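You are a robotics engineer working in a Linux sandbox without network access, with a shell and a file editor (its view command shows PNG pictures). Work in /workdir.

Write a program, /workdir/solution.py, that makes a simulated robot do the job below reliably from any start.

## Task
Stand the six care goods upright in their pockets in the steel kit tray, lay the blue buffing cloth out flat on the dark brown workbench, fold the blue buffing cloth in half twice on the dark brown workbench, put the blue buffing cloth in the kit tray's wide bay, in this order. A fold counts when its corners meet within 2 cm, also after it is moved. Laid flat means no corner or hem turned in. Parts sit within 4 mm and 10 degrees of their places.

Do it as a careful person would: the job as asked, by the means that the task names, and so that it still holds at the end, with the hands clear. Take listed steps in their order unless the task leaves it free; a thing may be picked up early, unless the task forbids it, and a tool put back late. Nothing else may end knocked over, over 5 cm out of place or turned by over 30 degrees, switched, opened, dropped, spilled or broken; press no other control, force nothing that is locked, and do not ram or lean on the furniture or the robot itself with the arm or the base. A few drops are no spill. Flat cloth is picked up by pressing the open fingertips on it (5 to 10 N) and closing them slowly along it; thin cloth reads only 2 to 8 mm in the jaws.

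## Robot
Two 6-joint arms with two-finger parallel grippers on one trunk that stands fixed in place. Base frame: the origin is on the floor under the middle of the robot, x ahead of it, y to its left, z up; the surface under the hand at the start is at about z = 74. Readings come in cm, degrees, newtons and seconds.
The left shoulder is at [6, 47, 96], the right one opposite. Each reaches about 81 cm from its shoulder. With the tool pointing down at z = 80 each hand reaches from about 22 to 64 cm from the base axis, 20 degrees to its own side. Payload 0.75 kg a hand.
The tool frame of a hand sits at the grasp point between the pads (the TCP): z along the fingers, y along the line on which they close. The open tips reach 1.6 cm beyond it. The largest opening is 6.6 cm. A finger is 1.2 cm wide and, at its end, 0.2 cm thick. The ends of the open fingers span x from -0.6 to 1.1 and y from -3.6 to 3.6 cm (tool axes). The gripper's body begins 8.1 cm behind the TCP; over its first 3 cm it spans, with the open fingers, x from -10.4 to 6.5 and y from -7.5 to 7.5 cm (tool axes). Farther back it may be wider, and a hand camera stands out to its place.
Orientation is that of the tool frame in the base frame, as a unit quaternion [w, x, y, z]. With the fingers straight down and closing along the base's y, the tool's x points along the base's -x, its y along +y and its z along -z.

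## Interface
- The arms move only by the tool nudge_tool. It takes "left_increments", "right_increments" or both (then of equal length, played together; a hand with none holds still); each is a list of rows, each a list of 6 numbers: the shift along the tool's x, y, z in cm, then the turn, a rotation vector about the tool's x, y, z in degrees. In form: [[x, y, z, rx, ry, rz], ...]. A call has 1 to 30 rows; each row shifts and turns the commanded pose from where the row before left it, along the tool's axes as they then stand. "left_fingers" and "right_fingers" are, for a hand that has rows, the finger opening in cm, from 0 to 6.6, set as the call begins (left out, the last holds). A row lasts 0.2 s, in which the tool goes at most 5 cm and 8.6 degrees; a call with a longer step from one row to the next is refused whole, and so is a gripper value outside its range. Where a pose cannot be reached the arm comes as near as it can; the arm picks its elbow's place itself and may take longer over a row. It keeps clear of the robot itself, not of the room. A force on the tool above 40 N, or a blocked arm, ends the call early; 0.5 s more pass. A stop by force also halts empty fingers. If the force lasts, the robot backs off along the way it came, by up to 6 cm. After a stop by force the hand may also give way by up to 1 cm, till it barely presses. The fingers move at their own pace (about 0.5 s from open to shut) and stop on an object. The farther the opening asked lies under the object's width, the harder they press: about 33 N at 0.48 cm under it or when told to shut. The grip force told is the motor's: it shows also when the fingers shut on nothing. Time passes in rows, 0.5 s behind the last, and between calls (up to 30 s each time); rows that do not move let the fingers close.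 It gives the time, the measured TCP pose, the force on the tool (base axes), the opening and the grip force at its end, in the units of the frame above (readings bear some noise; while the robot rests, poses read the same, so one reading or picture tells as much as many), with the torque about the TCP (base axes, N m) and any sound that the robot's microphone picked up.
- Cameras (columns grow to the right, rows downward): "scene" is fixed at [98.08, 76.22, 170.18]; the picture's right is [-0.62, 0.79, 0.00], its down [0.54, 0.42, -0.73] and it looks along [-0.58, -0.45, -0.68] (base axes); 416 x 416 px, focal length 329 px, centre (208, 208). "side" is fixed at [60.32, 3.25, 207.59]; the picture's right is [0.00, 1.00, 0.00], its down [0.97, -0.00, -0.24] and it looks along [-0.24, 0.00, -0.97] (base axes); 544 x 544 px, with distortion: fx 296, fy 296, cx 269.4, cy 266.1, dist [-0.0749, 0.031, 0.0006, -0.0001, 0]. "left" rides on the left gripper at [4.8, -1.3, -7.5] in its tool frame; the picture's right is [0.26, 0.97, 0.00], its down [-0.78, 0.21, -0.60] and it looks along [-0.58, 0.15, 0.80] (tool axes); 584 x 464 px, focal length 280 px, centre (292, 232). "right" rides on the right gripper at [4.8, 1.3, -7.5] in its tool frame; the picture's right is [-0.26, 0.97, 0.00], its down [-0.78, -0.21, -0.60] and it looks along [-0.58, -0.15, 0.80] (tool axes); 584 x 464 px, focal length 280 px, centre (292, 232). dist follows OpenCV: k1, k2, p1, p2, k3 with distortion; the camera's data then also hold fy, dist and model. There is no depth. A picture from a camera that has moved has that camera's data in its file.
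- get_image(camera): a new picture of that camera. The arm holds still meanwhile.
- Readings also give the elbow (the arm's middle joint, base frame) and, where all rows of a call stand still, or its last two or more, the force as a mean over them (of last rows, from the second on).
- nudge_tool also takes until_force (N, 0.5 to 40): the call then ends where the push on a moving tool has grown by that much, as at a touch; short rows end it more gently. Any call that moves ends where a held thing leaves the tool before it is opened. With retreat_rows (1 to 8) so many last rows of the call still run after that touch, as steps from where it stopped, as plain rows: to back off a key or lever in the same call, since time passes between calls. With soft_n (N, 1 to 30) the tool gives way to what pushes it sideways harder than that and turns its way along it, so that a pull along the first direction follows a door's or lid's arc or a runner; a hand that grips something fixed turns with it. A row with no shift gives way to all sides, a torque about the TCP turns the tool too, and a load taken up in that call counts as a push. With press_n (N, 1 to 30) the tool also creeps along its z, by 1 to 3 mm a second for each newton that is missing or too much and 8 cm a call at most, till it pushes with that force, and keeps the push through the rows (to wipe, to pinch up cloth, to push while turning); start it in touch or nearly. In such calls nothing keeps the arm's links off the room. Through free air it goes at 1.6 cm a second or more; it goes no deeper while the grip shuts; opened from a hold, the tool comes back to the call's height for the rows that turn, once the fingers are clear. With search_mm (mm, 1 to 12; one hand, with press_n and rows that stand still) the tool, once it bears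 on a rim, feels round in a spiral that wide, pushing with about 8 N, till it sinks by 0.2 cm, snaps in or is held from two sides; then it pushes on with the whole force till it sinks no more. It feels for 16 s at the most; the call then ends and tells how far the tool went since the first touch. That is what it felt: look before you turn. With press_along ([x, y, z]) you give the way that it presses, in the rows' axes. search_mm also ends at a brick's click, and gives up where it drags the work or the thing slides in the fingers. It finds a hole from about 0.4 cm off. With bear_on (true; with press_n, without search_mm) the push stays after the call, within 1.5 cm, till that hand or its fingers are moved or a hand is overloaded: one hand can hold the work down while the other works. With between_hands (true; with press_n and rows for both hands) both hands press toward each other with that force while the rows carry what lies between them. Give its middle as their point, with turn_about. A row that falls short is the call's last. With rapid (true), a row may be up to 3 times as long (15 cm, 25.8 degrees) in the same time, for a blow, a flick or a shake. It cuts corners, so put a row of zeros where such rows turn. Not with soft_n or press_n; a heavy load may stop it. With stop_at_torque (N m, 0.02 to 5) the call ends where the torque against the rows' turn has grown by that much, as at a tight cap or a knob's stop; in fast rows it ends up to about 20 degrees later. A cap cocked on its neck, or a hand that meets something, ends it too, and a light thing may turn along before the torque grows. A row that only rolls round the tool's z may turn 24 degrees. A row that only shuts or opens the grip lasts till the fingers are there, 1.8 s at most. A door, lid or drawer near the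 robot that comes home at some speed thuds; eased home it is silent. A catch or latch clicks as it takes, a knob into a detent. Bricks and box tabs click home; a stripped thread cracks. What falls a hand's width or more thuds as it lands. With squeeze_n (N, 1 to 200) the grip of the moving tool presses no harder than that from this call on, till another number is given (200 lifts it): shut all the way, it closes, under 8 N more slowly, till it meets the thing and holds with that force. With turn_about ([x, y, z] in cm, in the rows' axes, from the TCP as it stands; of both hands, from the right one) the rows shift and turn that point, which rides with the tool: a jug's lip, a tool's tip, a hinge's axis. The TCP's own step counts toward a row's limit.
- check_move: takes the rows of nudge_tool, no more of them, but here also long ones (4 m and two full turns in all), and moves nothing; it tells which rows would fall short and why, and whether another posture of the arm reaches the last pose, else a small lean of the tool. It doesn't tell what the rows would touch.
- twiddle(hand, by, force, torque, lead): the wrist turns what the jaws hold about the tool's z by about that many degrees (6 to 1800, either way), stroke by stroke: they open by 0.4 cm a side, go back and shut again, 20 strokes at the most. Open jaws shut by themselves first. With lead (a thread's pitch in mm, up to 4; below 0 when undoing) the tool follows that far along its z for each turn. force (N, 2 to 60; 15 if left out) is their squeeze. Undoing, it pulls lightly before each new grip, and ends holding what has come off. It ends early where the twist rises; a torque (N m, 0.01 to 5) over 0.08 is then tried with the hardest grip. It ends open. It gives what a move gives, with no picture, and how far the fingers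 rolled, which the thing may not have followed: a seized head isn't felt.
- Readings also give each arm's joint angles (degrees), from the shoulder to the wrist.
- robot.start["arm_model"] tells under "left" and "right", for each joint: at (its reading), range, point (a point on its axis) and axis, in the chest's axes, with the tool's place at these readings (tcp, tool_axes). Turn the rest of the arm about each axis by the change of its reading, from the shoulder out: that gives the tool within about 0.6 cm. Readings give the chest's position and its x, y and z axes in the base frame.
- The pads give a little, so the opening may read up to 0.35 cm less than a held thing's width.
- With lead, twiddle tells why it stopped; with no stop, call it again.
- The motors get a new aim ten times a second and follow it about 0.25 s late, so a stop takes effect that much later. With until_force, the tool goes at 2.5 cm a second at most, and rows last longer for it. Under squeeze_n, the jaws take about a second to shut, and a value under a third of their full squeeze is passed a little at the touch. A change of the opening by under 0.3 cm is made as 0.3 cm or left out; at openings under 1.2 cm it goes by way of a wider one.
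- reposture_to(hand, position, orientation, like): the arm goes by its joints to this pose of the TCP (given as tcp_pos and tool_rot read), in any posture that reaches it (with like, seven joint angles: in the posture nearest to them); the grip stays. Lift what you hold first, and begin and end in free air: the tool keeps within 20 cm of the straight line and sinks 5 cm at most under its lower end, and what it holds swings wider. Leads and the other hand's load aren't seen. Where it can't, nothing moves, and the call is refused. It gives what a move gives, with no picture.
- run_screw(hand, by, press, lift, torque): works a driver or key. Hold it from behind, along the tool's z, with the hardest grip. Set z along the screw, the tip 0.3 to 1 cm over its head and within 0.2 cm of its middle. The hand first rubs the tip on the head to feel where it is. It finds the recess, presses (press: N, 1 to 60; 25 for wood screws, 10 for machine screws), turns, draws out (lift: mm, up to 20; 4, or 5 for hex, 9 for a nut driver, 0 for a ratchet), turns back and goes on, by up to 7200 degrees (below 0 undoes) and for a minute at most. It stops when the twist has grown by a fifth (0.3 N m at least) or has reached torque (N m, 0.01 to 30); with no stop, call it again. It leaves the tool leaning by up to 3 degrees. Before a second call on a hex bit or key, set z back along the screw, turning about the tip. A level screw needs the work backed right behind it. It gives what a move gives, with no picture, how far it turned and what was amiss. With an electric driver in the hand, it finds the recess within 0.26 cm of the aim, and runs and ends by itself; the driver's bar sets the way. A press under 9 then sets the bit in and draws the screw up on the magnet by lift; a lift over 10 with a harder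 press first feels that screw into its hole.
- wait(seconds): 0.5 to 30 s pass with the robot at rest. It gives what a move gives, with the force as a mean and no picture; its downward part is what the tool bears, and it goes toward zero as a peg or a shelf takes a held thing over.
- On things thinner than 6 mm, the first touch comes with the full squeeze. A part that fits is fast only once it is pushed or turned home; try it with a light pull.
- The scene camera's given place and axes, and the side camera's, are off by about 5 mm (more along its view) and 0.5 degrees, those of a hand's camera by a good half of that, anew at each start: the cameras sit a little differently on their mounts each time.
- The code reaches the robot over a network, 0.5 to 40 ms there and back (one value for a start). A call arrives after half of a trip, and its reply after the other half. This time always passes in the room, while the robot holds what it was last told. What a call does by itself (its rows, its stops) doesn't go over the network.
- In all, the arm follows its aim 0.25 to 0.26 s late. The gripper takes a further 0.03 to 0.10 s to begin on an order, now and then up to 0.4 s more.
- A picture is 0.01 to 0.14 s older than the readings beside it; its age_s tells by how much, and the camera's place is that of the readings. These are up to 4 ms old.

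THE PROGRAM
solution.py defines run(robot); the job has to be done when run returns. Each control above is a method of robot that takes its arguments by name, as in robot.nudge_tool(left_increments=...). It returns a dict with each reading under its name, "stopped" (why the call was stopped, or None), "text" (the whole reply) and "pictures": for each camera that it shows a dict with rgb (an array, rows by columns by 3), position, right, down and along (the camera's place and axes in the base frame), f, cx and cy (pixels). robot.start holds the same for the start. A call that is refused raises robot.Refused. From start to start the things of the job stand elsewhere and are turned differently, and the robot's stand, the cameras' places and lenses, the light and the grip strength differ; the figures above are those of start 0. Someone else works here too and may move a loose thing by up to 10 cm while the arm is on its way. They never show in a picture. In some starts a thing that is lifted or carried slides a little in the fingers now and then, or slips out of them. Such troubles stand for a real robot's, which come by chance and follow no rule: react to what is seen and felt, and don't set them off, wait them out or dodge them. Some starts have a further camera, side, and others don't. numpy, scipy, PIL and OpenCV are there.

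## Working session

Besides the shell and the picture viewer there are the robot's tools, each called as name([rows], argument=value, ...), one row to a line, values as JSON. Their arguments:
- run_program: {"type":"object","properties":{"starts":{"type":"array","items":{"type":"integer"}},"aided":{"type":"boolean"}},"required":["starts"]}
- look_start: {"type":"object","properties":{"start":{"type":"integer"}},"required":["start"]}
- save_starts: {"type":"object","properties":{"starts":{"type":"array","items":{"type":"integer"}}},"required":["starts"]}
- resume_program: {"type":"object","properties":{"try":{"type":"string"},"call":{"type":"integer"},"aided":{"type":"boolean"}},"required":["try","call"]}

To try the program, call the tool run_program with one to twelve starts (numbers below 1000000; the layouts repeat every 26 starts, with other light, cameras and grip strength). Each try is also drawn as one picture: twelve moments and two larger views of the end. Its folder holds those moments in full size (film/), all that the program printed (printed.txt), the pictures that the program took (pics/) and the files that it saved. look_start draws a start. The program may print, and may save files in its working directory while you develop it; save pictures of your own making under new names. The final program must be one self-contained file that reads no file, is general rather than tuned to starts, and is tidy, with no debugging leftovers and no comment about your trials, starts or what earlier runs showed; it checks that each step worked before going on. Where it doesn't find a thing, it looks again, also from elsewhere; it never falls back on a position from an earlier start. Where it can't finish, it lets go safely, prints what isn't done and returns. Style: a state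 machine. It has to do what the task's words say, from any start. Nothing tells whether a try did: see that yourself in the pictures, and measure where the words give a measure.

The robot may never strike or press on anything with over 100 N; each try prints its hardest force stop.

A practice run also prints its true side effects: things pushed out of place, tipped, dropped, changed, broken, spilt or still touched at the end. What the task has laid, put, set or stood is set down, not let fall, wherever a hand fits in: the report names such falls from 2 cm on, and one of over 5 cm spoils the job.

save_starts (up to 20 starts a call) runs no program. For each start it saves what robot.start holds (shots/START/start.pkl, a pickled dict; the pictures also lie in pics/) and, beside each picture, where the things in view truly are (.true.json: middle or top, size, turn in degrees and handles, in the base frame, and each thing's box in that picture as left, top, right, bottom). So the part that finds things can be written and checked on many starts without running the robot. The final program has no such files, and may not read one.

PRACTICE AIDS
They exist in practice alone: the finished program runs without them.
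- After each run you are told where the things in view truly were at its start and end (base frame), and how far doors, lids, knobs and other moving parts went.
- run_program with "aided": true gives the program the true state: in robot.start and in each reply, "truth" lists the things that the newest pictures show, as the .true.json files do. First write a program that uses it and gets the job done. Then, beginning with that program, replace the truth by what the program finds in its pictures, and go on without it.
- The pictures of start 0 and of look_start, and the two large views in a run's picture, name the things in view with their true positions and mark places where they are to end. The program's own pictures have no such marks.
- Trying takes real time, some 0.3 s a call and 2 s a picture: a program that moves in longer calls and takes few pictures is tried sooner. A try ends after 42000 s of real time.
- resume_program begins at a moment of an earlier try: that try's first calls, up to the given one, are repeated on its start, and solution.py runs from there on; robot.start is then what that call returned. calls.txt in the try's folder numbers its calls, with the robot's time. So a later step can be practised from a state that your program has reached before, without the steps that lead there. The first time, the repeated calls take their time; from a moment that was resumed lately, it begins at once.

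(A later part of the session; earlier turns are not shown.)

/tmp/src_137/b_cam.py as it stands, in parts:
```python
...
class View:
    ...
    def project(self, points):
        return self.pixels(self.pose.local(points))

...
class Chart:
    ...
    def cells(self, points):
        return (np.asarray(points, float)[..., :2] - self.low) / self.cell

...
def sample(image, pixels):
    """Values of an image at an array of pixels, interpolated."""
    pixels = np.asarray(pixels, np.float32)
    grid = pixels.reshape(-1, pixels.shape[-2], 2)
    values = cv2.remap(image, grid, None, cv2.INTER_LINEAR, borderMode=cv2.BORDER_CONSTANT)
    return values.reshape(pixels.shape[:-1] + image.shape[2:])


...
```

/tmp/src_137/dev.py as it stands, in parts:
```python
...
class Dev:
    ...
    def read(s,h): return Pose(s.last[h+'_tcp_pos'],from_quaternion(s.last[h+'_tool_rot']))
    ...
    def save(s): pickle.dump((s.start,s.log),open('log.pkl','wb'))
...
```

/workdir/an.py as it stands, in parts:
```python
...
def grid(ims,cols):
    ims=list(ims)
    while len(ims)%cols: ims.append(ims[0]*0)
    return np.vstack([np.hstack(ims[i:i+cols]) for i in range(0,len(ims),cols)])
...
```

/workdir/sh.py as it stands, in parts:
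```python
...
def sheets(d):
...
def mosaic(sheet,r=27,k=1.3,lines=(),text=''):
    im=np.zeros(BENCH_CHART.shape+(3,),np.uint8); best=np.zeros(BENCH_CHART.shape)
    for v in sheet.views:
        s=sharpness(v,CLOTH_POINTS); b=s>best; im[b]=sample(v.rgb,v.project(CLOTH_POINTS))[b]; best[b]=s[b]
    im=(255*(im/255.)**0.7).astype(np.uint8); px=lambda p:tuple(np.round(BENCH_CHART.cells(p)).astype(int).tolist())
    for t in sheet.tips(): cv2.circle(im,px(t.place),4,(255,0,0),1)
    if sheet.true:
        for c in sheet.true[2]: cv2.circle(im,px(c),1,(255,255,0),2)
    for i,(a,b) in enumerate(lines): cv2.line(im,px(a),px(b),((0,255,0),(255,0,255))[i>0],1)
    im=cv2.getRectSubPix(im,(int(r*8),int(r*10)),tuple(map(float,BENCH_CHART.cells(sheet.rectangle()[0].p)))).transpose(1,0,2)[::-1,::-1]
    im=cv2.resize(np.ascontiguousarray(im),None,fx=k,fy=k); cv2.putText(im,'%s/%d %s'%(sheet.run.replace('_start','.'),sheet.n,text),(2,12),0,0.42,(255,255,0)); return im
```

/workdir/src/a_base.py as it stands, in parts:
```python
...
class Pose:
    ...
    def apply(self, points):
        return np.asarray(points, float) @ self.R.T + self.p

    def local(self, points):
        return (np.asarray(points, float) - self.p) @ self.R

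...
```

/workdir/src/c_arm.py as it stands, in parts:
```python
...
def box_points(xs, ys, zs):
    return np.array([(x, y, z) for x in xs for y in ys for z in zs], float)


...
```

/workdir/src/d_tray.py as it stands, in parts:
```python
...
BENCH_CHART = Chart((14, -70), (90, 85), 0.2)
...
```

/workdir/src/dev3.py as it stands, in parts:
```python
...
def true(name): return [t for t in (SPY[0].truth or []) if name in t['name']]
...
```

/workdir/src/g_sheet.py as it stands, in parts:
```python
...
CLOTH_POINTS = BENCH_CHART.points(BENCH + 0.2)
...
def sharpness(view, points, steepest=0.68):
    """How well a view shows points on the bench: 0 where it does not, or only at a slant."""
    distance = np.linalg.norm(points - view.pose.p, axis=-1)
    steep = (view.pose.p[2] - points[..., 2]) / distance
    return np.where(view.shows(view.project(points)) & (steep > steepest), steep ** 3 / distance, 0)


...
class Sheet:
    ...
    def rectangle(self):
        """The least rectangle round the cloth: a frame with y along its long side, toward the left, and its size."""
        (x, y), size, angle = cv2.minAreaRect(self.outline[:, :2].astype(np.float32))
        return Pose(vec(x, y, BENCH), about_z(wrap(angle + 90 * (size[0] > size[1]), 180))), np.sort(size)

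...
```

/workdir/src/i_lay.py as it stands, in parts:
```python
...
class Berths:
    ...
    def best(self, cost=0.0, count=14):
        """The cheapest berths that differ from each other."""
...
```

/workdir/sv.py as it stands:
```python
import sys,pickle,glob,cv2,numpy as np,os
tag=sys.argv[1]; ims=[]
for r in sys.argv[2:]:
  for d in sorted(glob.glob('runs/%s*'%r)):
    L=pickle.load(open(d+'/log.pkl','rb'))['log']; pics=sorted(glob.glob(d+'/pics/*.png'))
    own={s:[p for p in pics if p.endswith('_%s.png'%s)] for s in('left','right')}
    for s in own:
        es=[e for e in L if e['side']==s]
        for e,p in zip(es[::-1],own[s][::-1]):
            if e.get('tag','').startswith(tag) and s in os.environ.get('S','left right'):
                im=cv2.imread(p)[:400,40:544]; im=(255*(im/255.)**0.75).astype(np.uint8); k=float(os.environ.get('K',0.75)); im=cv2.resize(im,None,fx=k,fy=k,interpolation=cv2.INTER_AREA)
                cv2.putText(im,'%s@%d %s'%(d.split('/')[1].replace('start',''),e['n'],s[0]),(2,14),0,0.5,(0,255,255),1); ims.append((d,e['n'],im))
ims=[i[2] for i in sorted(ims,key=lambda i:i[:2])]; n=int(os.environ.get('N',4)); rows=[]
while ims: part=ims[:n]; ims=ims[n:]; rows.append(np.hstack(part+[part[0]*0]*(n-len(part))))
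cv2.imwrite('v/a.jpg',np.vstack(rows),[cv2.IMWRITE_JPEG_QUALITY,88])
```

```bash
cd /workdir && cat src/c_arm.py
```

```text
# ---------------------------------------------------------------- arms

class Trouble(Exception):
    """A step did not go as planned; the job looks again and decides anew."""


class Slip(Trouble):
    """A call ended early: what was held left the hand, or the hand met something."""


def box_points(xs, ys, zs):
    return np.array([(x, y, z) for x in xs for y in ys for z in zs], float)


def finger_points(side, opening):
    """Corners of one finger in the tool frame."""
    sections = ((TIP, -0.25, 0.95, 0.0, 0.2), (-3.1, -1.85, 1.9, 0.3, 2.2), (-5.9, -2.8, 2.7, 0.3, 2.4))
    return np.vstack([box_points((x0, x1), (side * (opening / 2 + y0), side * (opening / 2 + y1)), (z,))
                      for z, x0, x1, y0, y1 in sections])


GRIPPER = np.vstack([finger_points(-1, OPEN), finger_points(1, OPEN),
                     box_points((-10.4, 6.5), (-7.5, 7.5), (-8.1, -11.1))])


def finger_edges(opening):
    """Points on the fingertips' outline as the hand's camera sees it: points, tangents, outward directions."""
    rows = []
    for side in (-1, 1):
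        y = opening / 2 + 0.013
        for start, along, length, outward in (
                (vec(0.855, side * y, TIP), vec(-1, 0, 0), 1.015, vec(0, -side, 0)),
                (vec(-0.16, side * y, TIP), vec(-0.341, side * 0.089, -1), 4.5, vec(0, -side, 0)),
                (vec(0.855, side * (y + 0.153), TIP), vec(0.202, side * 0.427, -1), 3.5, vec(1, 0, 0))):
            rows += [(start + along * length * share, unit(along), outward) for share in np.linspace(0.15, 0.85, 14)]
    return [np.array(column) for column in zip(*rows)]


class Arm:
    """One arm: where it is read, where it truly is, and what to command to bring it somewhere.

    `errors` are the calibrated faults of the chain from the base to the camera: six joint offsets,
    the last link's shift and turn, and the base's shift and tilt."""

    ERROR_SPREAD = vec(1.2, 0.8, 0.5, 3, 3, 3, 0.3, 0.3, 0.4, 0.35, 0.35, 0.35, 0.9, 0.9, 0.4, 0.7, 0.7)
    JOINT_MARGIN = vec(5, 0.7, 5, 5, 5, 5)
    JOINT_PLAY = vec(0.08, 0.08, 0.08, 0.2, 0.25, 0.3)

    def __init__(self, side, start):
        self.side = side
        self.sign = 1 if side == "left" else -1
        chest = Pose(start["chest position"], Rotation.from_matrix(np.array(start["chest axes"]).T).as_matrix())
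        self.model = Kinematics(start["arm_model"][side], chest)
        self.shoulder = self.model.shoulder
        self.note(start)
        self.given_mount = self.read.inverse() @ View(start["pictures"][side]).pose
        self.mount = self.given_mount
        self.errors = np.zeros(len(self.ERROR_SPREAD))
        self.command, self.aim, self.goal = self.read, self.q.copy(), self.q.copy()
        self.drift = np.zeros(6)
        self.give = np.column_stack([(0, 0.16, 0.19, 0.5, 0.5, 0), (0.24, 0.55, 0.45, 0.17, 0.15, 0.23)])
        self.give_doubt = [np.diag(vec(sag, 0.15) ** 2) for sag in (0.01, 0.04, 0.04, 0.3, 0.3, 0.01)]

    def note(self, reply):
        self.read = Pose(reply[self.side + "_tcp_pos"], from_quaternion(reply[self.side + "_tool_rot"]))
        joints = np.array(reply[self.side + "_joint angles"])[self.model.used]
        finer = self.model.inverse(self.read, joints)
        self.q = finer if finer is not None and np.abs(finer - joints).max() < 0.5 else joints
        self.force = np.array(reply[self.side + "_wrist_force"], float)
        self.opening = reply[self.side + "_opening"]
        self.grip = reply[self.side + "_gripper_force"]

    # true poses

    def base_fault(self, errors):
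        tilt = turn([errors[15], errors[16], 0.0])
        return Pose(errors[12:15] + self.shoulder - tilt @ self.shoulder, tilt)

    def camera_at(self, q, errors=None):
        """The camera's true pose at joint readings q, and its twist for a unit of each error."""
        errors = self.errors if errors is None else errors
        tool, points, axes = self.model.chain(q + errors[:6])
        camera = tool @ self.given_mount.moved(errors[6:12])
        spin = lambda axes, about: np.vstack([np.radians(np.cross(axes, camera.p - about)).T, axes.T])
        slide = lambda axes: np.vstack([axes.T, np.zeros((3, 3))])
        slope = np.hstack([spin(axes, points), slide(tool.R.T), spin(tool.R.T, camera.p),
                           slide(np.eye(3)), spin(np.eye(3)[:2], self.shoulder)])
        return self.base_fault(errors) @ camera, slope

    def last_link(self):
        return self.given_mount.moved(self.errors[6:12]) @ self.mount.inverse()

    def tool_at(self, q):
        return self.base_fault(self.errors) @ self.model.forward(q + self.errors[:6]) @ self.last_link()

    @property
    def tool(self):
        return self.tool_at(self.q)

    def joints_for(self, pose, seed=None):
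        """Joint readings at which the tool truly stands at `pose`, or None if that is out of easy reach."""
        plain = self.base_fault(self.errors).inverse() @ pose @ self.last_link().inverse()
        q = self.model.solve(plain, (self.goal if seed is None else seed) + self.errors[:6])
        if q is None:
            return None
        q = q - self.errors[:6]
        low, high = self.model.limits.T + np.outer((1, -1), self.JOINT_MARGIN)
        easy = (q > low).all() and (q < high).all() and q[2] > 18 and q[4] > 8 and abs(q[3]) < 110 + 1.5 * np.clip(q[4] - 15, 0, 17)
        return q if easy else None

    def viewpoints(self, point, distances, clear=85.0):
        """Joints at which the camera looks at a point from behind the fingers, the nearest and steepest first."""
        outward = heading(point - self.shoulder)
        for distance, yaw, lean in itertools.product(distances, (0, -50, 50, -100, 100), (0, 12, 24, -15)):
            R = pointing_down(outward + yaw, lean)
            tool = Pose(point - R @ self.mount.apply(distance * unit((0, -0.28, 1))), R)
            q = self.joints_for(tool, np.zeros(6))
            if q is not None and tool.apply(GRIPPER)[:, 2].min() > clear and tool.p[0] > 22:
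                yield q

    # sag and friction

    def loads(self, q):
        """Rough gravity torque on each joint."""
        tool, points, axes = self.model.chain(q)
        masses = ((0.8, (points[1] + points[2]) / 2, 1), (0.6, (points[2] + points[4]) / 2, 2),
                  (0.9, points[4] + (tool.p - points[4]) * 0.42 - tool.R[:, 0], 5))
        torque = np.zeros(6)
        for mass, centre, last in masses:
            lever = np.cross(centre - points[:last + 1], UP)
            torque[:last + 1] -= 0.0981 * mass * (lever * axes[:last + 1]).sum(1)
        return torque

    def aim_for(self, q, drift):
        """Joint command that brings the joints to q, when they last moved the way of `drift` (-1 to 1)."""
        return q - self.give[:, 0] * self.loads(q) + self.give[:, 1] * drift

    def learn_give(self, moved):
        """Refine sag and friction from where the joints came to rest in free air."""
        loads = self.loads(self.q)
        for i in np.flatnonzero(moved & (np.abs(self.drift) > 0.95)):
            feature = vec(loads[i], -self.drift[i])
            doubt = self.give_doubt[i]
            gain = doubt @ feature / (feature @ doubt @ feature + 0.25 ** 2)
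            self.give[i] += gain * np.clip(self.q[i] - self.aim[i] - self.give[i] @ feature, -0.8, 0.8)
            self.give_doubt[i] = doubt - np.outer(gain, feature @ doubt)

    def row_to(self, aim):
        """The row that takes the command to the joint aim."""
        pose = self.model.forward(aim)
        step = self.command.inverse() @ pose
        self.command, self.aim = pose, aim
        return [float(v) for v in (*step.p, *turn_of(step.R))]

    def rows_along(self, joints):
        rows = []
        for q in joints:
            self.drift = np.clip(self.drift + (q - self.goal) / 0.15, -1, 1)
            self.goal = q
            rows.append(self.row_to(self.aim_for(q, self.drift)))
        return rows

    def line(self, poses, step, count=None, seed=None):
        """Joints along straight lines from the present goal through the poses, or None."""
        q = self.goal if seed is None else seed
        here, joints = self.tool_at(q), []
        for pose in poses:
            pieces = count or self.pieces(here, pose, step)
            for share in np.arange(1, pieces + 1) / pieces:
                q, before = self.joints_for(here.toward(pose, share), q), q
                if q is None or np.abs(q - before).max() > 40:
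                    return None
                joints.append(q)
            here = pose
        return joints

    @staticmethod
    def pieces(here, there, step):
        twist = here.twist_to(there)
        return max(1, int(np.ceil(max(norm(twist[:3]) / step, norm(twist[3:]) / min(7.0, 3.5 * step)))))

    def sweep(self, q, seed=None):
        """Joints along a straight line in joint space, in steps that a row allows."""
        start = self.goal if seed is None else seed
        probes = [self.model.forward(start + (q - start) * share) for share in np.linspace(0, 1, 7)]
        count = 6 * max(norm(a.twist_to(b)[:3]) / 3.8 for a, b in zip(probes, probes[1:]))
        count = int(np.ceil(max(count, 6 * max(norm(a.twist_to(b)[3:]) / 7 for a, b in zip(probes, probes[1:])), 1)))
        return [start + (q - start) * share for share in np.arange(1, count + 1) / count]


class Body:
    """The robot: moves of one or both arms, grips and pictures."""

    def __init__(self, robot):
        self.robot = robot
        self.left, self.right = Arm("left", robot.start), Arm("right", robot.start)
        self.arms = (self.left, self.right)
        self.fixed_cameras = [name for name in ("side", "scene") if name in robot.start["pictures"]]
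        self.bench_tints = {}

    def other(self, arm):
        return self.right if arm is self.left else self.left

    def note(self, reply):
        for arm in self.arms:
            arm.note(reply)

    def synchronise(self, arm, lift=0.0):
        """Make the command a known pose again, close to where the arm stands."""
        for rise in (lift, lift + 1.5, lift + 4.0):
            q = arm.model.inverse(arm.read.shifted(rise * UP), arm.q)
            if q is None:
                continue
            aim = arm.aim_for(q, np.zeros(6))
            pose = arm.model.forward(aim)
            like = np.insert(aim, 2, 0.0).tolist()
            try:
                self.note(self.robot.reposture_to(hand=arm.side, position=pose.p.tolist(),
                                                  orientation=to_quaternion(pose.R), like=like))
            except self.robot.Refused:
                continue
            arm.command, arm.aim, arm.goal, arm.drift = pose, aim, q, np.zeros(6)
            return
        arm.goal, arm.drift = arm.q.copy(), np.zeros(6)
        arm.aim = arm.aim_for(arm.q, arm.drift)
        arm.command = arm.model.forward(arm.aim)

    def send(self, rows, fingers=None, **options):
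        """Play rows, given for each arm, together; raises Slip if a call ends early."""
        length = max(len(own) for own in rows.values())
        for first in range(0, length, 30):
            call = dict(options)
            for arm, own in rows.items():
                call[arm.side + "_increments"] = (own + [[0.0] * 6] * (length - len(own)))[first:first + 30]
                if fingers is not None:
                    call[arm.side + "_fingers"] = float(fingers)
            try:
                reply = self.robot.nudge_tool(**call)
                self.note(reply)
                stopped = reply["stopped"] or next((key for key in reply if "out of reach" in key), None)
            except self.robot.Refused as refusal:
                stopped = str(refusal)
            if stopped:
                for arm in rows:
                    self.synchronise(arm, 0.5)
                raise Slip(stopped)

    def follow(self, joints, fingers=None, free=True, **options):
        """Take each arm along its list of joint readings."""
        before = {arm: arm.q for arm in joints}
        self.send({arm: arm.rows_along(path) for arm, path in joints.items()}, fingers, **options)
        if free:
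            for arm in joints:
                arm.learn_give(np.abs(arm.q - before[arm]) > 1.5)

    def move(self, arm, poses, step=3.0, fingers=None, free=True):
        """Take the tool along straight lines through the poses."""
        joints = arm.line(poses, step)
        if joints is None:
            raise Trouble("the %s hand cannot go there" % arm.side)
        self.follow({arm: joints}, fingers, free)

    def move_both(self, poses, step=3.0, fingers=None, free=True):
        """Take several tools along straight lines through their poses, in step with each other."""
        joints = {arm: [arm.goal] for arm in poses}
        for stage in zip(*poses.values()):
            count = max(arm.pieces(arm.tool_at(joints[arm][-1]), pose, step) for arm, pose in zip(poses, stage))
            for arm, pose in zip(poses, stage):
                part = arm.line([pose], step, count, joints[arm][-1])
                if part is None:
                    raise Trouble("the %s hand cannot go there" % arm.side)
                joints[arm] += part
        self.follow({arm: path[1:] for arm, path in joints.items()}, fingers, free)

    def travel(self, arm, q, clear=87.0, fingers=None):
        """Swing the arm by its joints to q, raising it on the way so that the gripper stays above `clear`."""
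        if q is None:
            raise Trouble("the %s hand cannot go there" % arm.side)
        lowest = lambda joints: arm.tool_at(joints).apply(GRIPPER)[:, 2].min()
        clear = min(clear, lowest(arm.goal) - 0.3, lowest(q) - 0.3)
        for raised in (0, 6, 12, 18, 26, 36):
            middle = (arm.goal + q) / 2 - vec(0, raised, 0, 0, 0, 0)
            path = arm.sweep(middle) + arm.sweep(q, middle) if raised else arm.sweep(q)
            if min(lowest(joints) for joints in path) >= clear:
                break
        self.follow({arm: path}, fingers)

    def park(self, arm):
        """Take the hand up and out to its own side."""
        pose = Pose(vec(24, 66 * arm.sign, 106), pointing_down(45 * arm.sign))
        if norm(arm.tool.p - pose.p) > 5:
            self.rise(arm)
            self.travel(arm, arm.joints_for(pose, np.zeros(6)))

    def rise(self, arm, clear=85.0):
        """Lift the hand straight up until the whole gripper is above `clear`."""
        tool = arm.tool_at(arm.goal)
        lacking = clear - tool.apply(GRIPPER)[:, 2].min()
        if lacking > 0.5:
            joints = arm.line([tool.shifted(lacking * UP)], 2.5) or arm.sweep(arm.goal - vec(0, lacking * 1.2, 0, 0, 0, 0))
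            self.follow({arm: joints}, free=False)

    def settle(self, arms, tolerance, tries=4):
        """Work against friction until each tool is within `tolerance` of its goal."""
        for _ in range(tries):
            rows = {}
            for arm in arms:
                miss = arm.goal - arm.q
                if norm(arm.tool.apply([0, 0, 3]) - arm.tool_at(arm.goal).apply([0, 0, 3])) > tolerance:
                    turned = (np.abs(miss) > 0.12) & (miss * arm.drift < 0)
                    wanted = np.where(turned, np.sign(miss), arm.drift)
                    aim = arm.aim + np.clip(miss, -3, 3) * 0.9 + 0.6 * arm.give[:, 1] * (wanted - arm.drift)
                    arm.drift = wanted
                    rows[arm] = [arm.row_to(aim)]
            if not rows:
                return
            self.send(rows)

    def fingers(self, arms, opening, **options):
        """Open or shut the fingers, with the joints eased first so that the jolt does not move them on."""
        for arm in arms:
            arm.drift = np.zeros(6)
        self.send({arm: [arm.row_to(arm.aim_for(arm.goal, arm.drift))] for arm in arms})
        self.set_fingers(arms, opening, **options)

    def set_fingers(self, arms, opening, **options):
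        self.send({arm: [[0.0] * 6] for arm in arms}, opening, **options)

    def wait(self, seconds):
        self.note(self.robot.wait(seconds=seconds))

    def picture(self, camera):
        view = View(self.robot.get_image(camera=camera)["pictures"][camera])
        tints = self.bench_tints.setdefault(camera, [])
        if len(tints) < 12:
            tints += [tint for tint in [view.measure_bench()] if tint is not None]
        if tints:
            view.bench_tint = np.median(tints, axis=0)
        return view

    def look(self, arm):
        """A picture from a hand's camera at its calibrated pose, with the fingers masked."""
        view = self.picture(arm.side)
        view.q = arm.q.copy()
        view.pose = arm.camera_at(arm.q)[0]
        tool = arm.tool
        for side in (-1, 1):
            view.hide(tool.apply(finger_points(side, arm.opening)), 18 if arm.mount is arm.given_mount else 6)
        return view


def fit_mount(arm, views):
    """The camera's true place on the gripper, from the open fingers' outline in several pictures."""
    view = copy.copy(views[0])
    brightest = np.percentile([v.shade for v in views], 80, axis=0).astype(np.float32)
    points, tangents, outward = finger_edges(OPEN)
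    fault = np.zeros(6)
    for reach in (24, 14, 8, 4, 3):
        view.pose = arm.given_mount.moved(fault)
        pixels, normals = view.normals(points, tangents, outward)
        steps, values = profiles(brightest, pixels, normals, reach + 1)
        offsets, found = peaks(steps[1:-1], values[:, 2:] - values[:, :-2], 0.05, 0.4, np.diff(np.exp(values))[:, 1:])
        edges = pixels + offsets[:, None] * normals

        def misses(x):
            seen = view.pixels(arm.given_mount.moved(x).local(points))
            return ((seen - edges) * normals).sum(1)[found] / (reach / 4)

        fault = robust_fit(misses, fault, spread(0.3, 0.3, 0.4, 0.3, 0.3, 0.3))[0]
    return arm.given_mount.moved(fault)
```

```bash
cd /workdir && N=4 K=0.72 python3 sv.py strip 170_start19 170_start21 && cat an.py | head -40
```

```text
import sys,pickle,json,glob,os
for _f in sorted(glob.glob('/workdir/src/[a-z]_*.py')): exec(compile(open(_f).read(),_f,'exec'))
np.set_printoptions(linewidth=200,suppress=True,precision=2)
def load(d):
    st,log=pickle.load(open(f'runs/{d}/log.pkl','rb'))
    chest=Pose(st['chest position'],np.array(st['chest axes']).T)
    K={h:Kinematics(st['arm_model'][h],chest) for h in('left','right')}
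    return st,log,K
def rd(r,h): return Pose(r[h+'_tcp_pos'],from_quaternion(r[h+'_tool_rot']))
def shot(s):
    st=pickle.load(open(f'shots/{s}/start.pkl','rb')); th={}
    for f in sorted(glob.glob(f'shots/{s}/pics/*.true.json')):
        for t in json.load(open(f))['things']: th[(t['name'],tuple(t.get('centre',t.get('top'))))]=t
    return st,list(th.values())
def named(th,n): return [t for t in th if t['name']==n]
def save(f,rgb): cv2.imwrite('v/'+f,np.ascontiguousarray(rgb[:,:,::-1]),[cv2.IMWRITE_JPEG_QUALITY,92])
def grid(ims,cols):
    ims=list(ims)
    while len(ims)%cols: ims.append(ims[0]*0)
    return np.vstack([np.hstack(ims[i:i+cols]) for i in range(0,len(ims),cols)])
def hand_views(d,want=lambda e:True):
    L=pickle.load(open(f'runs/{d}/log.pkl','rb')); out=[]
    fs=sorted([f[:-4] for f in glob.glob(f'runs/{d}/pics/*.png') if f.endswith(('_left.png','_right.png'))],key=lambda f:int(os.path.basename(f).split('_')[0]))
    fs=fs[-len(L['log']):]
    for e,f in zip(L['log'],fs):
        assert f.endswith(e["side"])
        if not want(e): continue
        j=json.load(open(f+'.json')); j['rgb']=cv2.imread(f+'.png')[:,:,::-1]
        v=View(j); v.given=v.pose; v.pose=Pose(*e['pose']); v.q=e['q']; v.e=e; v.bench_tint=e.get('tint',v.bench_tint); v.f=f; v.n=e['n']; v.side=e['side']
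        v.tool=v.pose@Pose(*e['mount']).inverse()
        for side in(-1,1): v.hide(v.tool.apply(finger_points(side,e['opening'])),6)
        out.append(v)
    return L,out
TRUE={'bottle':'polish bottle','jar':'wax jar','bar':'buffing bar','block':'scouring block','brush':'hand brush'}
def draw(im,v,t,col=(0,255,255),k=1,off=(0,0)):
    for c,_,px in t.drawn(v): cv2.polylines(im,[np.round(((px+0.5-off)*k-0.5)*16).astype(np.int32)],True,col,1,cv2.LINE_AA,4)
def crop(v,ts,size=260,r=6.0,c=None):
    c=ts[0].middle if c is None else c; p=v.project(c); r=v.focal[0]*r/v.pose.local(c)[2]; k=size/2/r; off=p+0.5-r
    im=cv2.warpAffine(v.rgb,np.array([[k,0,(0.5-off[0])*k-0.5],[0,k,(0.5-off[1])*k-0.5]]),(size,size),flags=cv2.INTER_CUBIC)
    im=(255*(im/255.)**0.75).astype(np.uint8)
```

View /workdir/v/a.jpg

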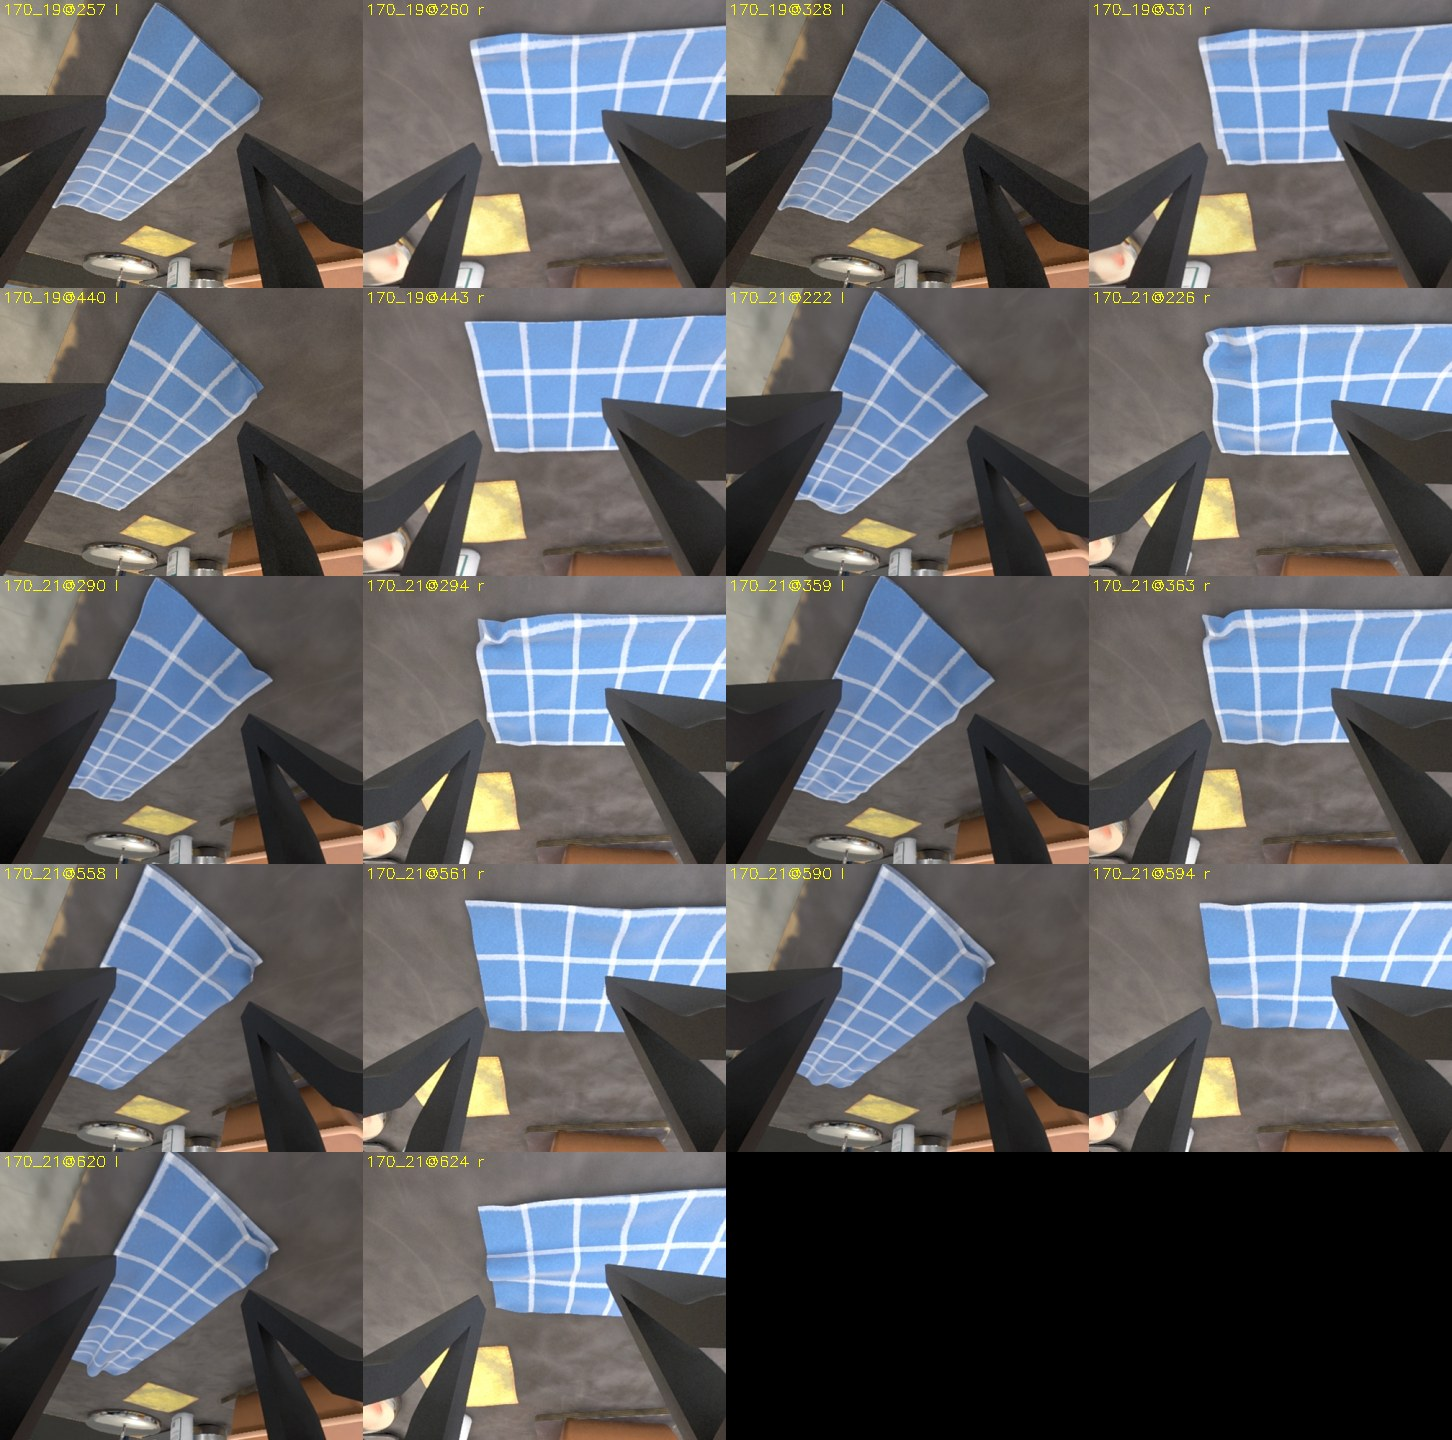

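```bash
cd /workdir && grep -n "BENCH_CHART *=" src/*.py; sed -n '/^def on_chart/,/^$/p;/^def sample/,/^$/p;/^class Chart/,/^def /p' src/a_base.py src/b_cam.py src/f_plan.py | head -70
cat > t4.py <<'E'
exec(open('sh.py').read())
ims=[]
for d in sys.argv[1:]:
    for s in sheets(d):
        f,size=s.rectangle()
        if size[0]<18 and (size[1]>35 or size[1]<24) and s.true and s.true[0]<0.56 and s.area>0.85*size[0]*size[1]:
            im=np.zeros(BENCH_CHART.shape+(3,),np.uint8); best=np.zeros(BENCH_CHART.shape)
            pts=f.apply(box_points(np.arange(-10,10,0.1),np.arange(-22,22,0.1),(0.4,))).reshape(200,440,3)
            im=np.zeros((200,440,3),np.uint8); best=np.zeros((200,440))
            for v in s.views:
                sh=sharpness(v,pts); b=sh>best; im[b]=sample(v.rgb,v.project(pts))[b]; best[b]=sh[b]
            im=np.ascontiguousarray((255*(im/255.)**0.7).astype(np.uint8)[::-1,::-1])
            c=f.local(s.true[2]); dd=np.sort(spatial.distance.pdist(c))
            cv2.putText(im,'%s/%d %s'%(d[-2:],s.n,dd[:2].round(1) if size[1]>35 else dd[-1].round(1)),(2,12),0,0.42,(255,255,0)); ims.append(im)
save('a.jpg',grid(ims,3))
E
python3 t4.py 170_start19 170_start21 170_start8
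```

```text
src/d_tray.py:150:BENCH_CHART = Chart((14, -70), (90, 85), 0.2)
class Chart:
    """A level raster in some frame: columns along its x, rows along its y."""

    def __init__(self, low, high, cell, frame=None):
        self.low, self.cell = np.array(low, float), cell
        self.frame = frame or Pose(np.zeros(3), np.eye(3))
        self.xy = np.stack(np.meshgrid(np.arange(low[0], high[0], cell), np.arange(low[1], high[1], cell)), -1)
        self.shape = self.xy.shape[:2]

    def points(self, z):
        return self.frame.apply(np.dstack([self.xy, np.full(self.shape, z)]))

    def cells(self, points):
        return (np.asarray(points, float)[..., :2] - self.low) / self.cell

    def places(self, cells):
        return self.low + np.asarray(cells, float) * self.cell

    def polygon(self, points):
        mask = np.zeros(self.shape, np.uint8)
        return cv2.fillPoly(mask, [np.round(self.cells(points) * 16).astype(np.int32)], 1, shift=4)


def sample(image, pixels):
def sample(image, pixels):
    """Values of an image at an array of pixels, interpolated."""
    pixels = np.asarray(pixels, np.float32)
    grid = pixels.reshape(-1, pixels.shape[-2], 2)
    values = cv2.remap(image, grid, None, cv2.INTER_LINEAR, borderMode=cv2.BORDER_CONSTANT)
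    return values.reshape(pixels.shape[:-1] + image.shape[2:])

def on_chart(chart, points):
    """Values of a chart of the bench under the points."""
    index = np.clip(np.round(BENCH_CHART.cells(points)), 0, np.array(BENCH_CHART.shape[::-1]) - 1).astype(int)
    return chart[index[..., 1], index[..., 0]]
```

View /workdir/v/a.jpg

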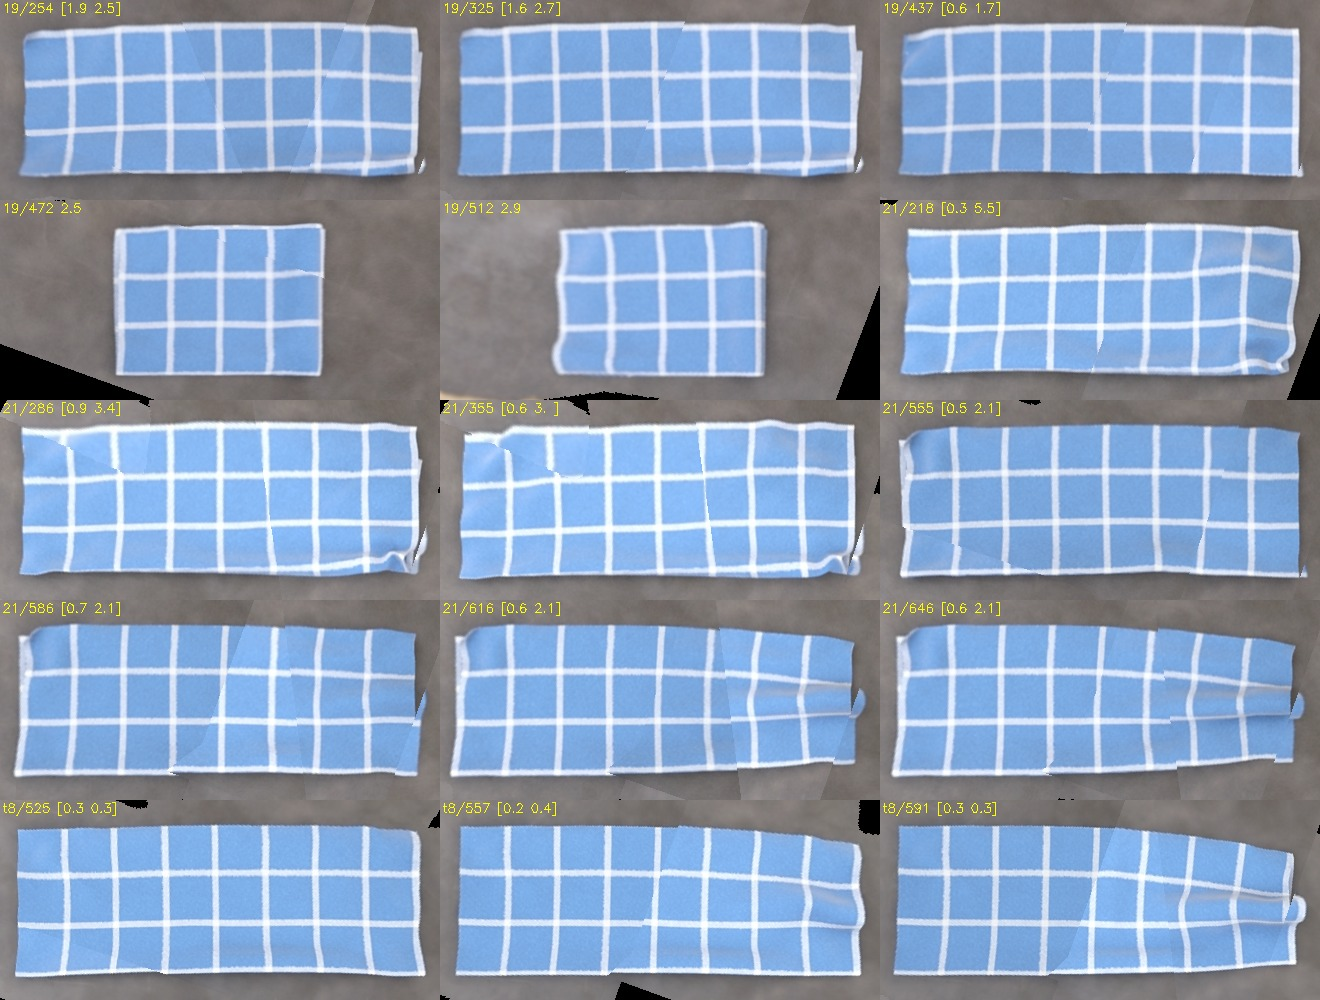

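```bash
cd /workdir && grep -l "VERDICT fold_again\|VERDICT stow" runs/*/out.txt | tr '\n' ' '; cat > t5.py <<'E'
exec(open('sh.py').read())
for d in sys.argv[1:]:
  try:
    for s in sheets(d):
        f,size=s.rectangle()
        if size[0]<18 and size[1]>35 and s.true and s.true[0]<0.56 and s.area>0.85*size[0]*size[1]:
            W=np.zeros(BENCH_CHART.shape,np.float32); best=np.zeros(BENCH_CHART.shape)
            for v in s.views:
                sh=sharpness(v,CLOTH_POINTS); b=sh>best; W[b]=sample(v.tint[...,0]-v.tint[...,1],v.project(CLOTH_POINTS))[b]; best[b]=sh[b]
            c=f.local(s.true[2]); far=np.sign(c[:,0].mean())
            for e in(1,-1):
                xs=np.arange(-10,10,0.1)*far; ys=e*(size[1]/2-np.arange(1.6,4.2,0.2))
                pts=f.apply(box_points(xs,ys,(0,))).reshape(len(xs),len(ys),3)
                w=np.median(sample(W,BENCH_CHART.cells(pts)),1); m=np.median(sample(s.likeness,BENCH_CHART.cells(pts)),1)>0.5
                i0,i1=np.flatnonzero(m)[[0,-1]]; w=w[i0:i1+1]; w=w-np.median(w)
                pk=[i for i in range(2,len(w)-2) if w[i]==w[max(i-6,0):i+7].max() and w[i]>0.2]
                cc=c[c[:,1]*e>0]
                print(d[-8:],s.n,'LR'[e<0],'true dx %.1f dy %.1f dz %.1f'%tuple(np.abs(cc[0]-cc[1])),'width %.1f'%(len(w)/10),np.array(pk)/10,' ',''.join('%d'%np.clip(x*12,0,9) for x in w[:24]))
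  except Exception as ex: print(d,'ERR',ex)
E
python3 t5.py 170_start19 170_start21 170_start8 $(grep -l "VERDICT fold_again" runs/1[2-5]*/out.txt | cut -d/ -f2) 2>&1 | cut -c1-150
```

```text
runs/121_start16/out.txt runs/123_start9/out.txt runs/125_start20/out.txt runs/125_start9/out.txt runs/133_start9/out.txt runs/134_start9/out.txt runs/135_start9/out.txt runs/136_start9/out.txt runs/137_start9/out.txt runs/138_start9/out.txt runs/139_start9/out.txt runs/140_start9/out.txt runs/153_start9/out.txt runs/154_start9/out.txt runs/155_start9/out.txt runs/156_start9/out.txt runs/170_start19/out.txt runs/170_start21/out.txt runs/170_start8/out.txt _start19 254 L true dx 0.4 dy 0.7 dz 1.7 width 14.6 [4.3 9.2]   543211111111111111110000
_start19 254 R true dx 2.5 dy 0.5 dz 0.0 width 14.9 [1.1 4.9 9.8]   321000013456665544332100
_start19 325 L true dx 0.1 dy 0.2 dz 1.6 width 14.8 [4.7 9.6]   543210000000000000000000
_start19 325 R true dx 2.6 dy 0.7 dz 0.0 width 14.8 [1.1 4.9 9.8]   321000124566655433333210
_start19 437 L true dx 0.3 dy 1.0 dz 1.3 width 14.5 [4.6 9.4]   543110000000000000000000
_start19 437 R true dx 0.6 dy 0.0 dz 0.1 width 14.8 [4.5 9.5]   432100000000000000000000
_start21 218 L true dx 0.1 dy 0.2 dz 0.2 width 14.5 [4.6 9.4]   543210000000000000000000
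_start21 218 R true dx 4.5 dy 3.1 dz 0.0 width 14.8 [ 1.1  4.9 10.4 11.9]   321012455555553210000000
_start21 286 L true dx 0.3 dy 0.8 dz 0.4 width 14.1 [4.2 9.2]   432111000000000000000000
_start21 286 R true dx 3.3 dy 0.6 dz 0.0 width 14.8 [1.9 4.9 9.9]   431000000012344444554200
_start21 355 L true dx 0.0 dy 0.5 dz 0.3 width 14.3 [4.4 9.3]   432100000000000000000000
_start21 355 R true dx 3.0 dy 0.1 dz 0.0 width 15.0 [ 1.5  5.  10. ]   321100023444455655532100
_start21 555 L true dx 0.5 dy 1.5 dz 1.4 width 14.7 [0.2 4.8 9.9]   666654322111100000000000
_start21 555 R true dx 0.4 dy 0.3 dz 0.2 width 14.9 [4.9 9.9]   765421100000000000000000
_start21 586 L true dx 0.5 dy 1.5 dz 1.4 width 15.0 [ 5.2 10.2]   777654210000000000000000
_start21 586 R true dx 0.6 dy 0.4 dz 0.0 width 14.4 [5.3 9.6]   777643100000000000000000
_start21 616 L true dx 0.5 dy 1.5 dz 1.4 width 15.1 [ 5.2 10.2]   777664321000000000000000
_start21 616 R true dx 0.5 dy 0.4 dz 0.0 width 12.6 [5.  7.9]   776532100000000000000000
_start21 646 L true dx 0.5 dy 1.5 dz 1.4 width 15.0 [ 5.2 10.2]   776653210000000000000000
_start21 646 R true dx 0.4 dy 0.5 dz 0.1 width 12.2 [4.8 7.4]   776531122100000000000000
0_start8 525 L true dx 0.2 dy 0.2 dz 0.2 width 14.8 [4.9 9.9]   775421000000000000000000
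0_start8 525 R true dx 0.3 dy 0.1 dz 0.0 width 14.6 [ 5.  10.1]   766421000000000000000000
0_start8 557 L true dx 0.3 dy 0.2 dz 0.2 width 15.0 [ 5.2 10.2]   776431000000000000000000
0_start8 557 R true dx 0.2 dy 0.1 dz 0.1 width 13.5 [4.9 7.6 8.9]   776420000000000000000000
0_start8 591 L true dx 0.2 dy 0.2 dz 0.2 width 15.0 [ 5.2 10.2]   776532000000000000000000
0_start8 591 R true dx 0.3 dy 0.0 dz 0.1 width 11.4 [4.1 6.9]   775310000000000000000000
_start16 805 L true dx 0.3 dy 0.5 dz 0.7 width 14.7 [ 5.  10.1]   765431100000000000000000
_start16 805 R true dx 1.0 dy 0.0 dz 0.2 width 15.0 [ 4.8 10. ]   776643211111000000000000
_start16 834 L true dx 0.3 dy 0.5 dz 0.7 width 14.6 [ 4.9 10. ]   765321100000000000000000
_start16 834 R true dx 0.7 dy 0.3 dz 0.3 width 14.6 [5.  9.8]   765310000000000000000000
3_start9 280 L true dx 2.0 dy 1.1 dz 0.0 width 14.7 [4.5 9.7]   543210000000000000000000
3_start9 280 R true dx 3.1 dy 1.2 dz 0.2 width 14.1 [1.2 4.9 9.6]   210101124566665544321000
_start20 329 L true dx 1.8 dy 1.4 dz 0.2 width 14.9 [ 5.1 10.1]   765320000000000000000000
_start20 329 R true dx 0.3 dy 0.8 dz 0.0 width 14.5 [4.7 9.8]   765432222111100000000000
5_start9 290 L true dx 0.0 dy 0.9 dz 0.2 width 14.0 [4.7 9.6]   666554332222111100000000
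5_start9 290 R true dx 0.6 dy 0.6 dz 0.1 width 14.6 [ 5. 10.]   777655543211110000000000
7_start9 318 L true dx 0.0 dy 0.9 dz 0.2 width 14.4 [ 5.1 10.1]   776654321110000000000000
7_start9 318 R true dx 1.1 dy 0.6 dz 0.3 width 14.0 [5.1 9.4]   666543110000000000000000
7_start9 345 L true dx 0.0 dy 0.9 dz 0.2 width 14.1 [4.8 9.7]   766654433222211110000000
7_start9 345 R true dx 1.0 dy 0.8 dz 0.1 width 13.6 [5.2 9. ]   776542110000000000000000
9_start9 320 L true dx 0.0 dy 0.9 dz 0.2 width 14.1 [4.8 9.8]   766543322111100000000000
9_start9 320 R true dx 1.0 dy 0.7 dz 0.2 width 14.0 [5.  9.3]   766543211100000000000000
9_start9 348 L true dx 0.0 dy 0.9 dz 0.2 width 14.4 [ 5.1 10. ]   766543211100000000000000
9_start9 348 R true dx 1.2 dy 0.7 dz 0.3 width 13.6 [5.2 9.1]   766543100000000000000000
9_start9 375 L true dx 0.1 dy 0.9 dz 0.2 width 14.0 [4.7 9.7]   666554332221111100000000
9_start9 375 R true dx 1.0 dy 0.7 dz 0.2 width 13.1 [5.1 8.4]   766532100000000000000000
0_start9 318 L true dx 0.0 dy 0.9 dz 0.2 width 14.1 [4.8 9.7]   766543322111110000000000
0_start9 318 R true dx 0.2 dy 0.6 dz 0.2 width 14.1 [4.8 9.3]   766543221110000000000000
3_start9 317 L true dx 0.0 dy 0.8 dz 0.2 width 14.3 [5.  9.9]   766543211100000000000000
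3_start9 317 R true dx 1.1 dy 0.8 dz 0.4 width 13.9 [5.2 9.5]   665432100000000000000000
```

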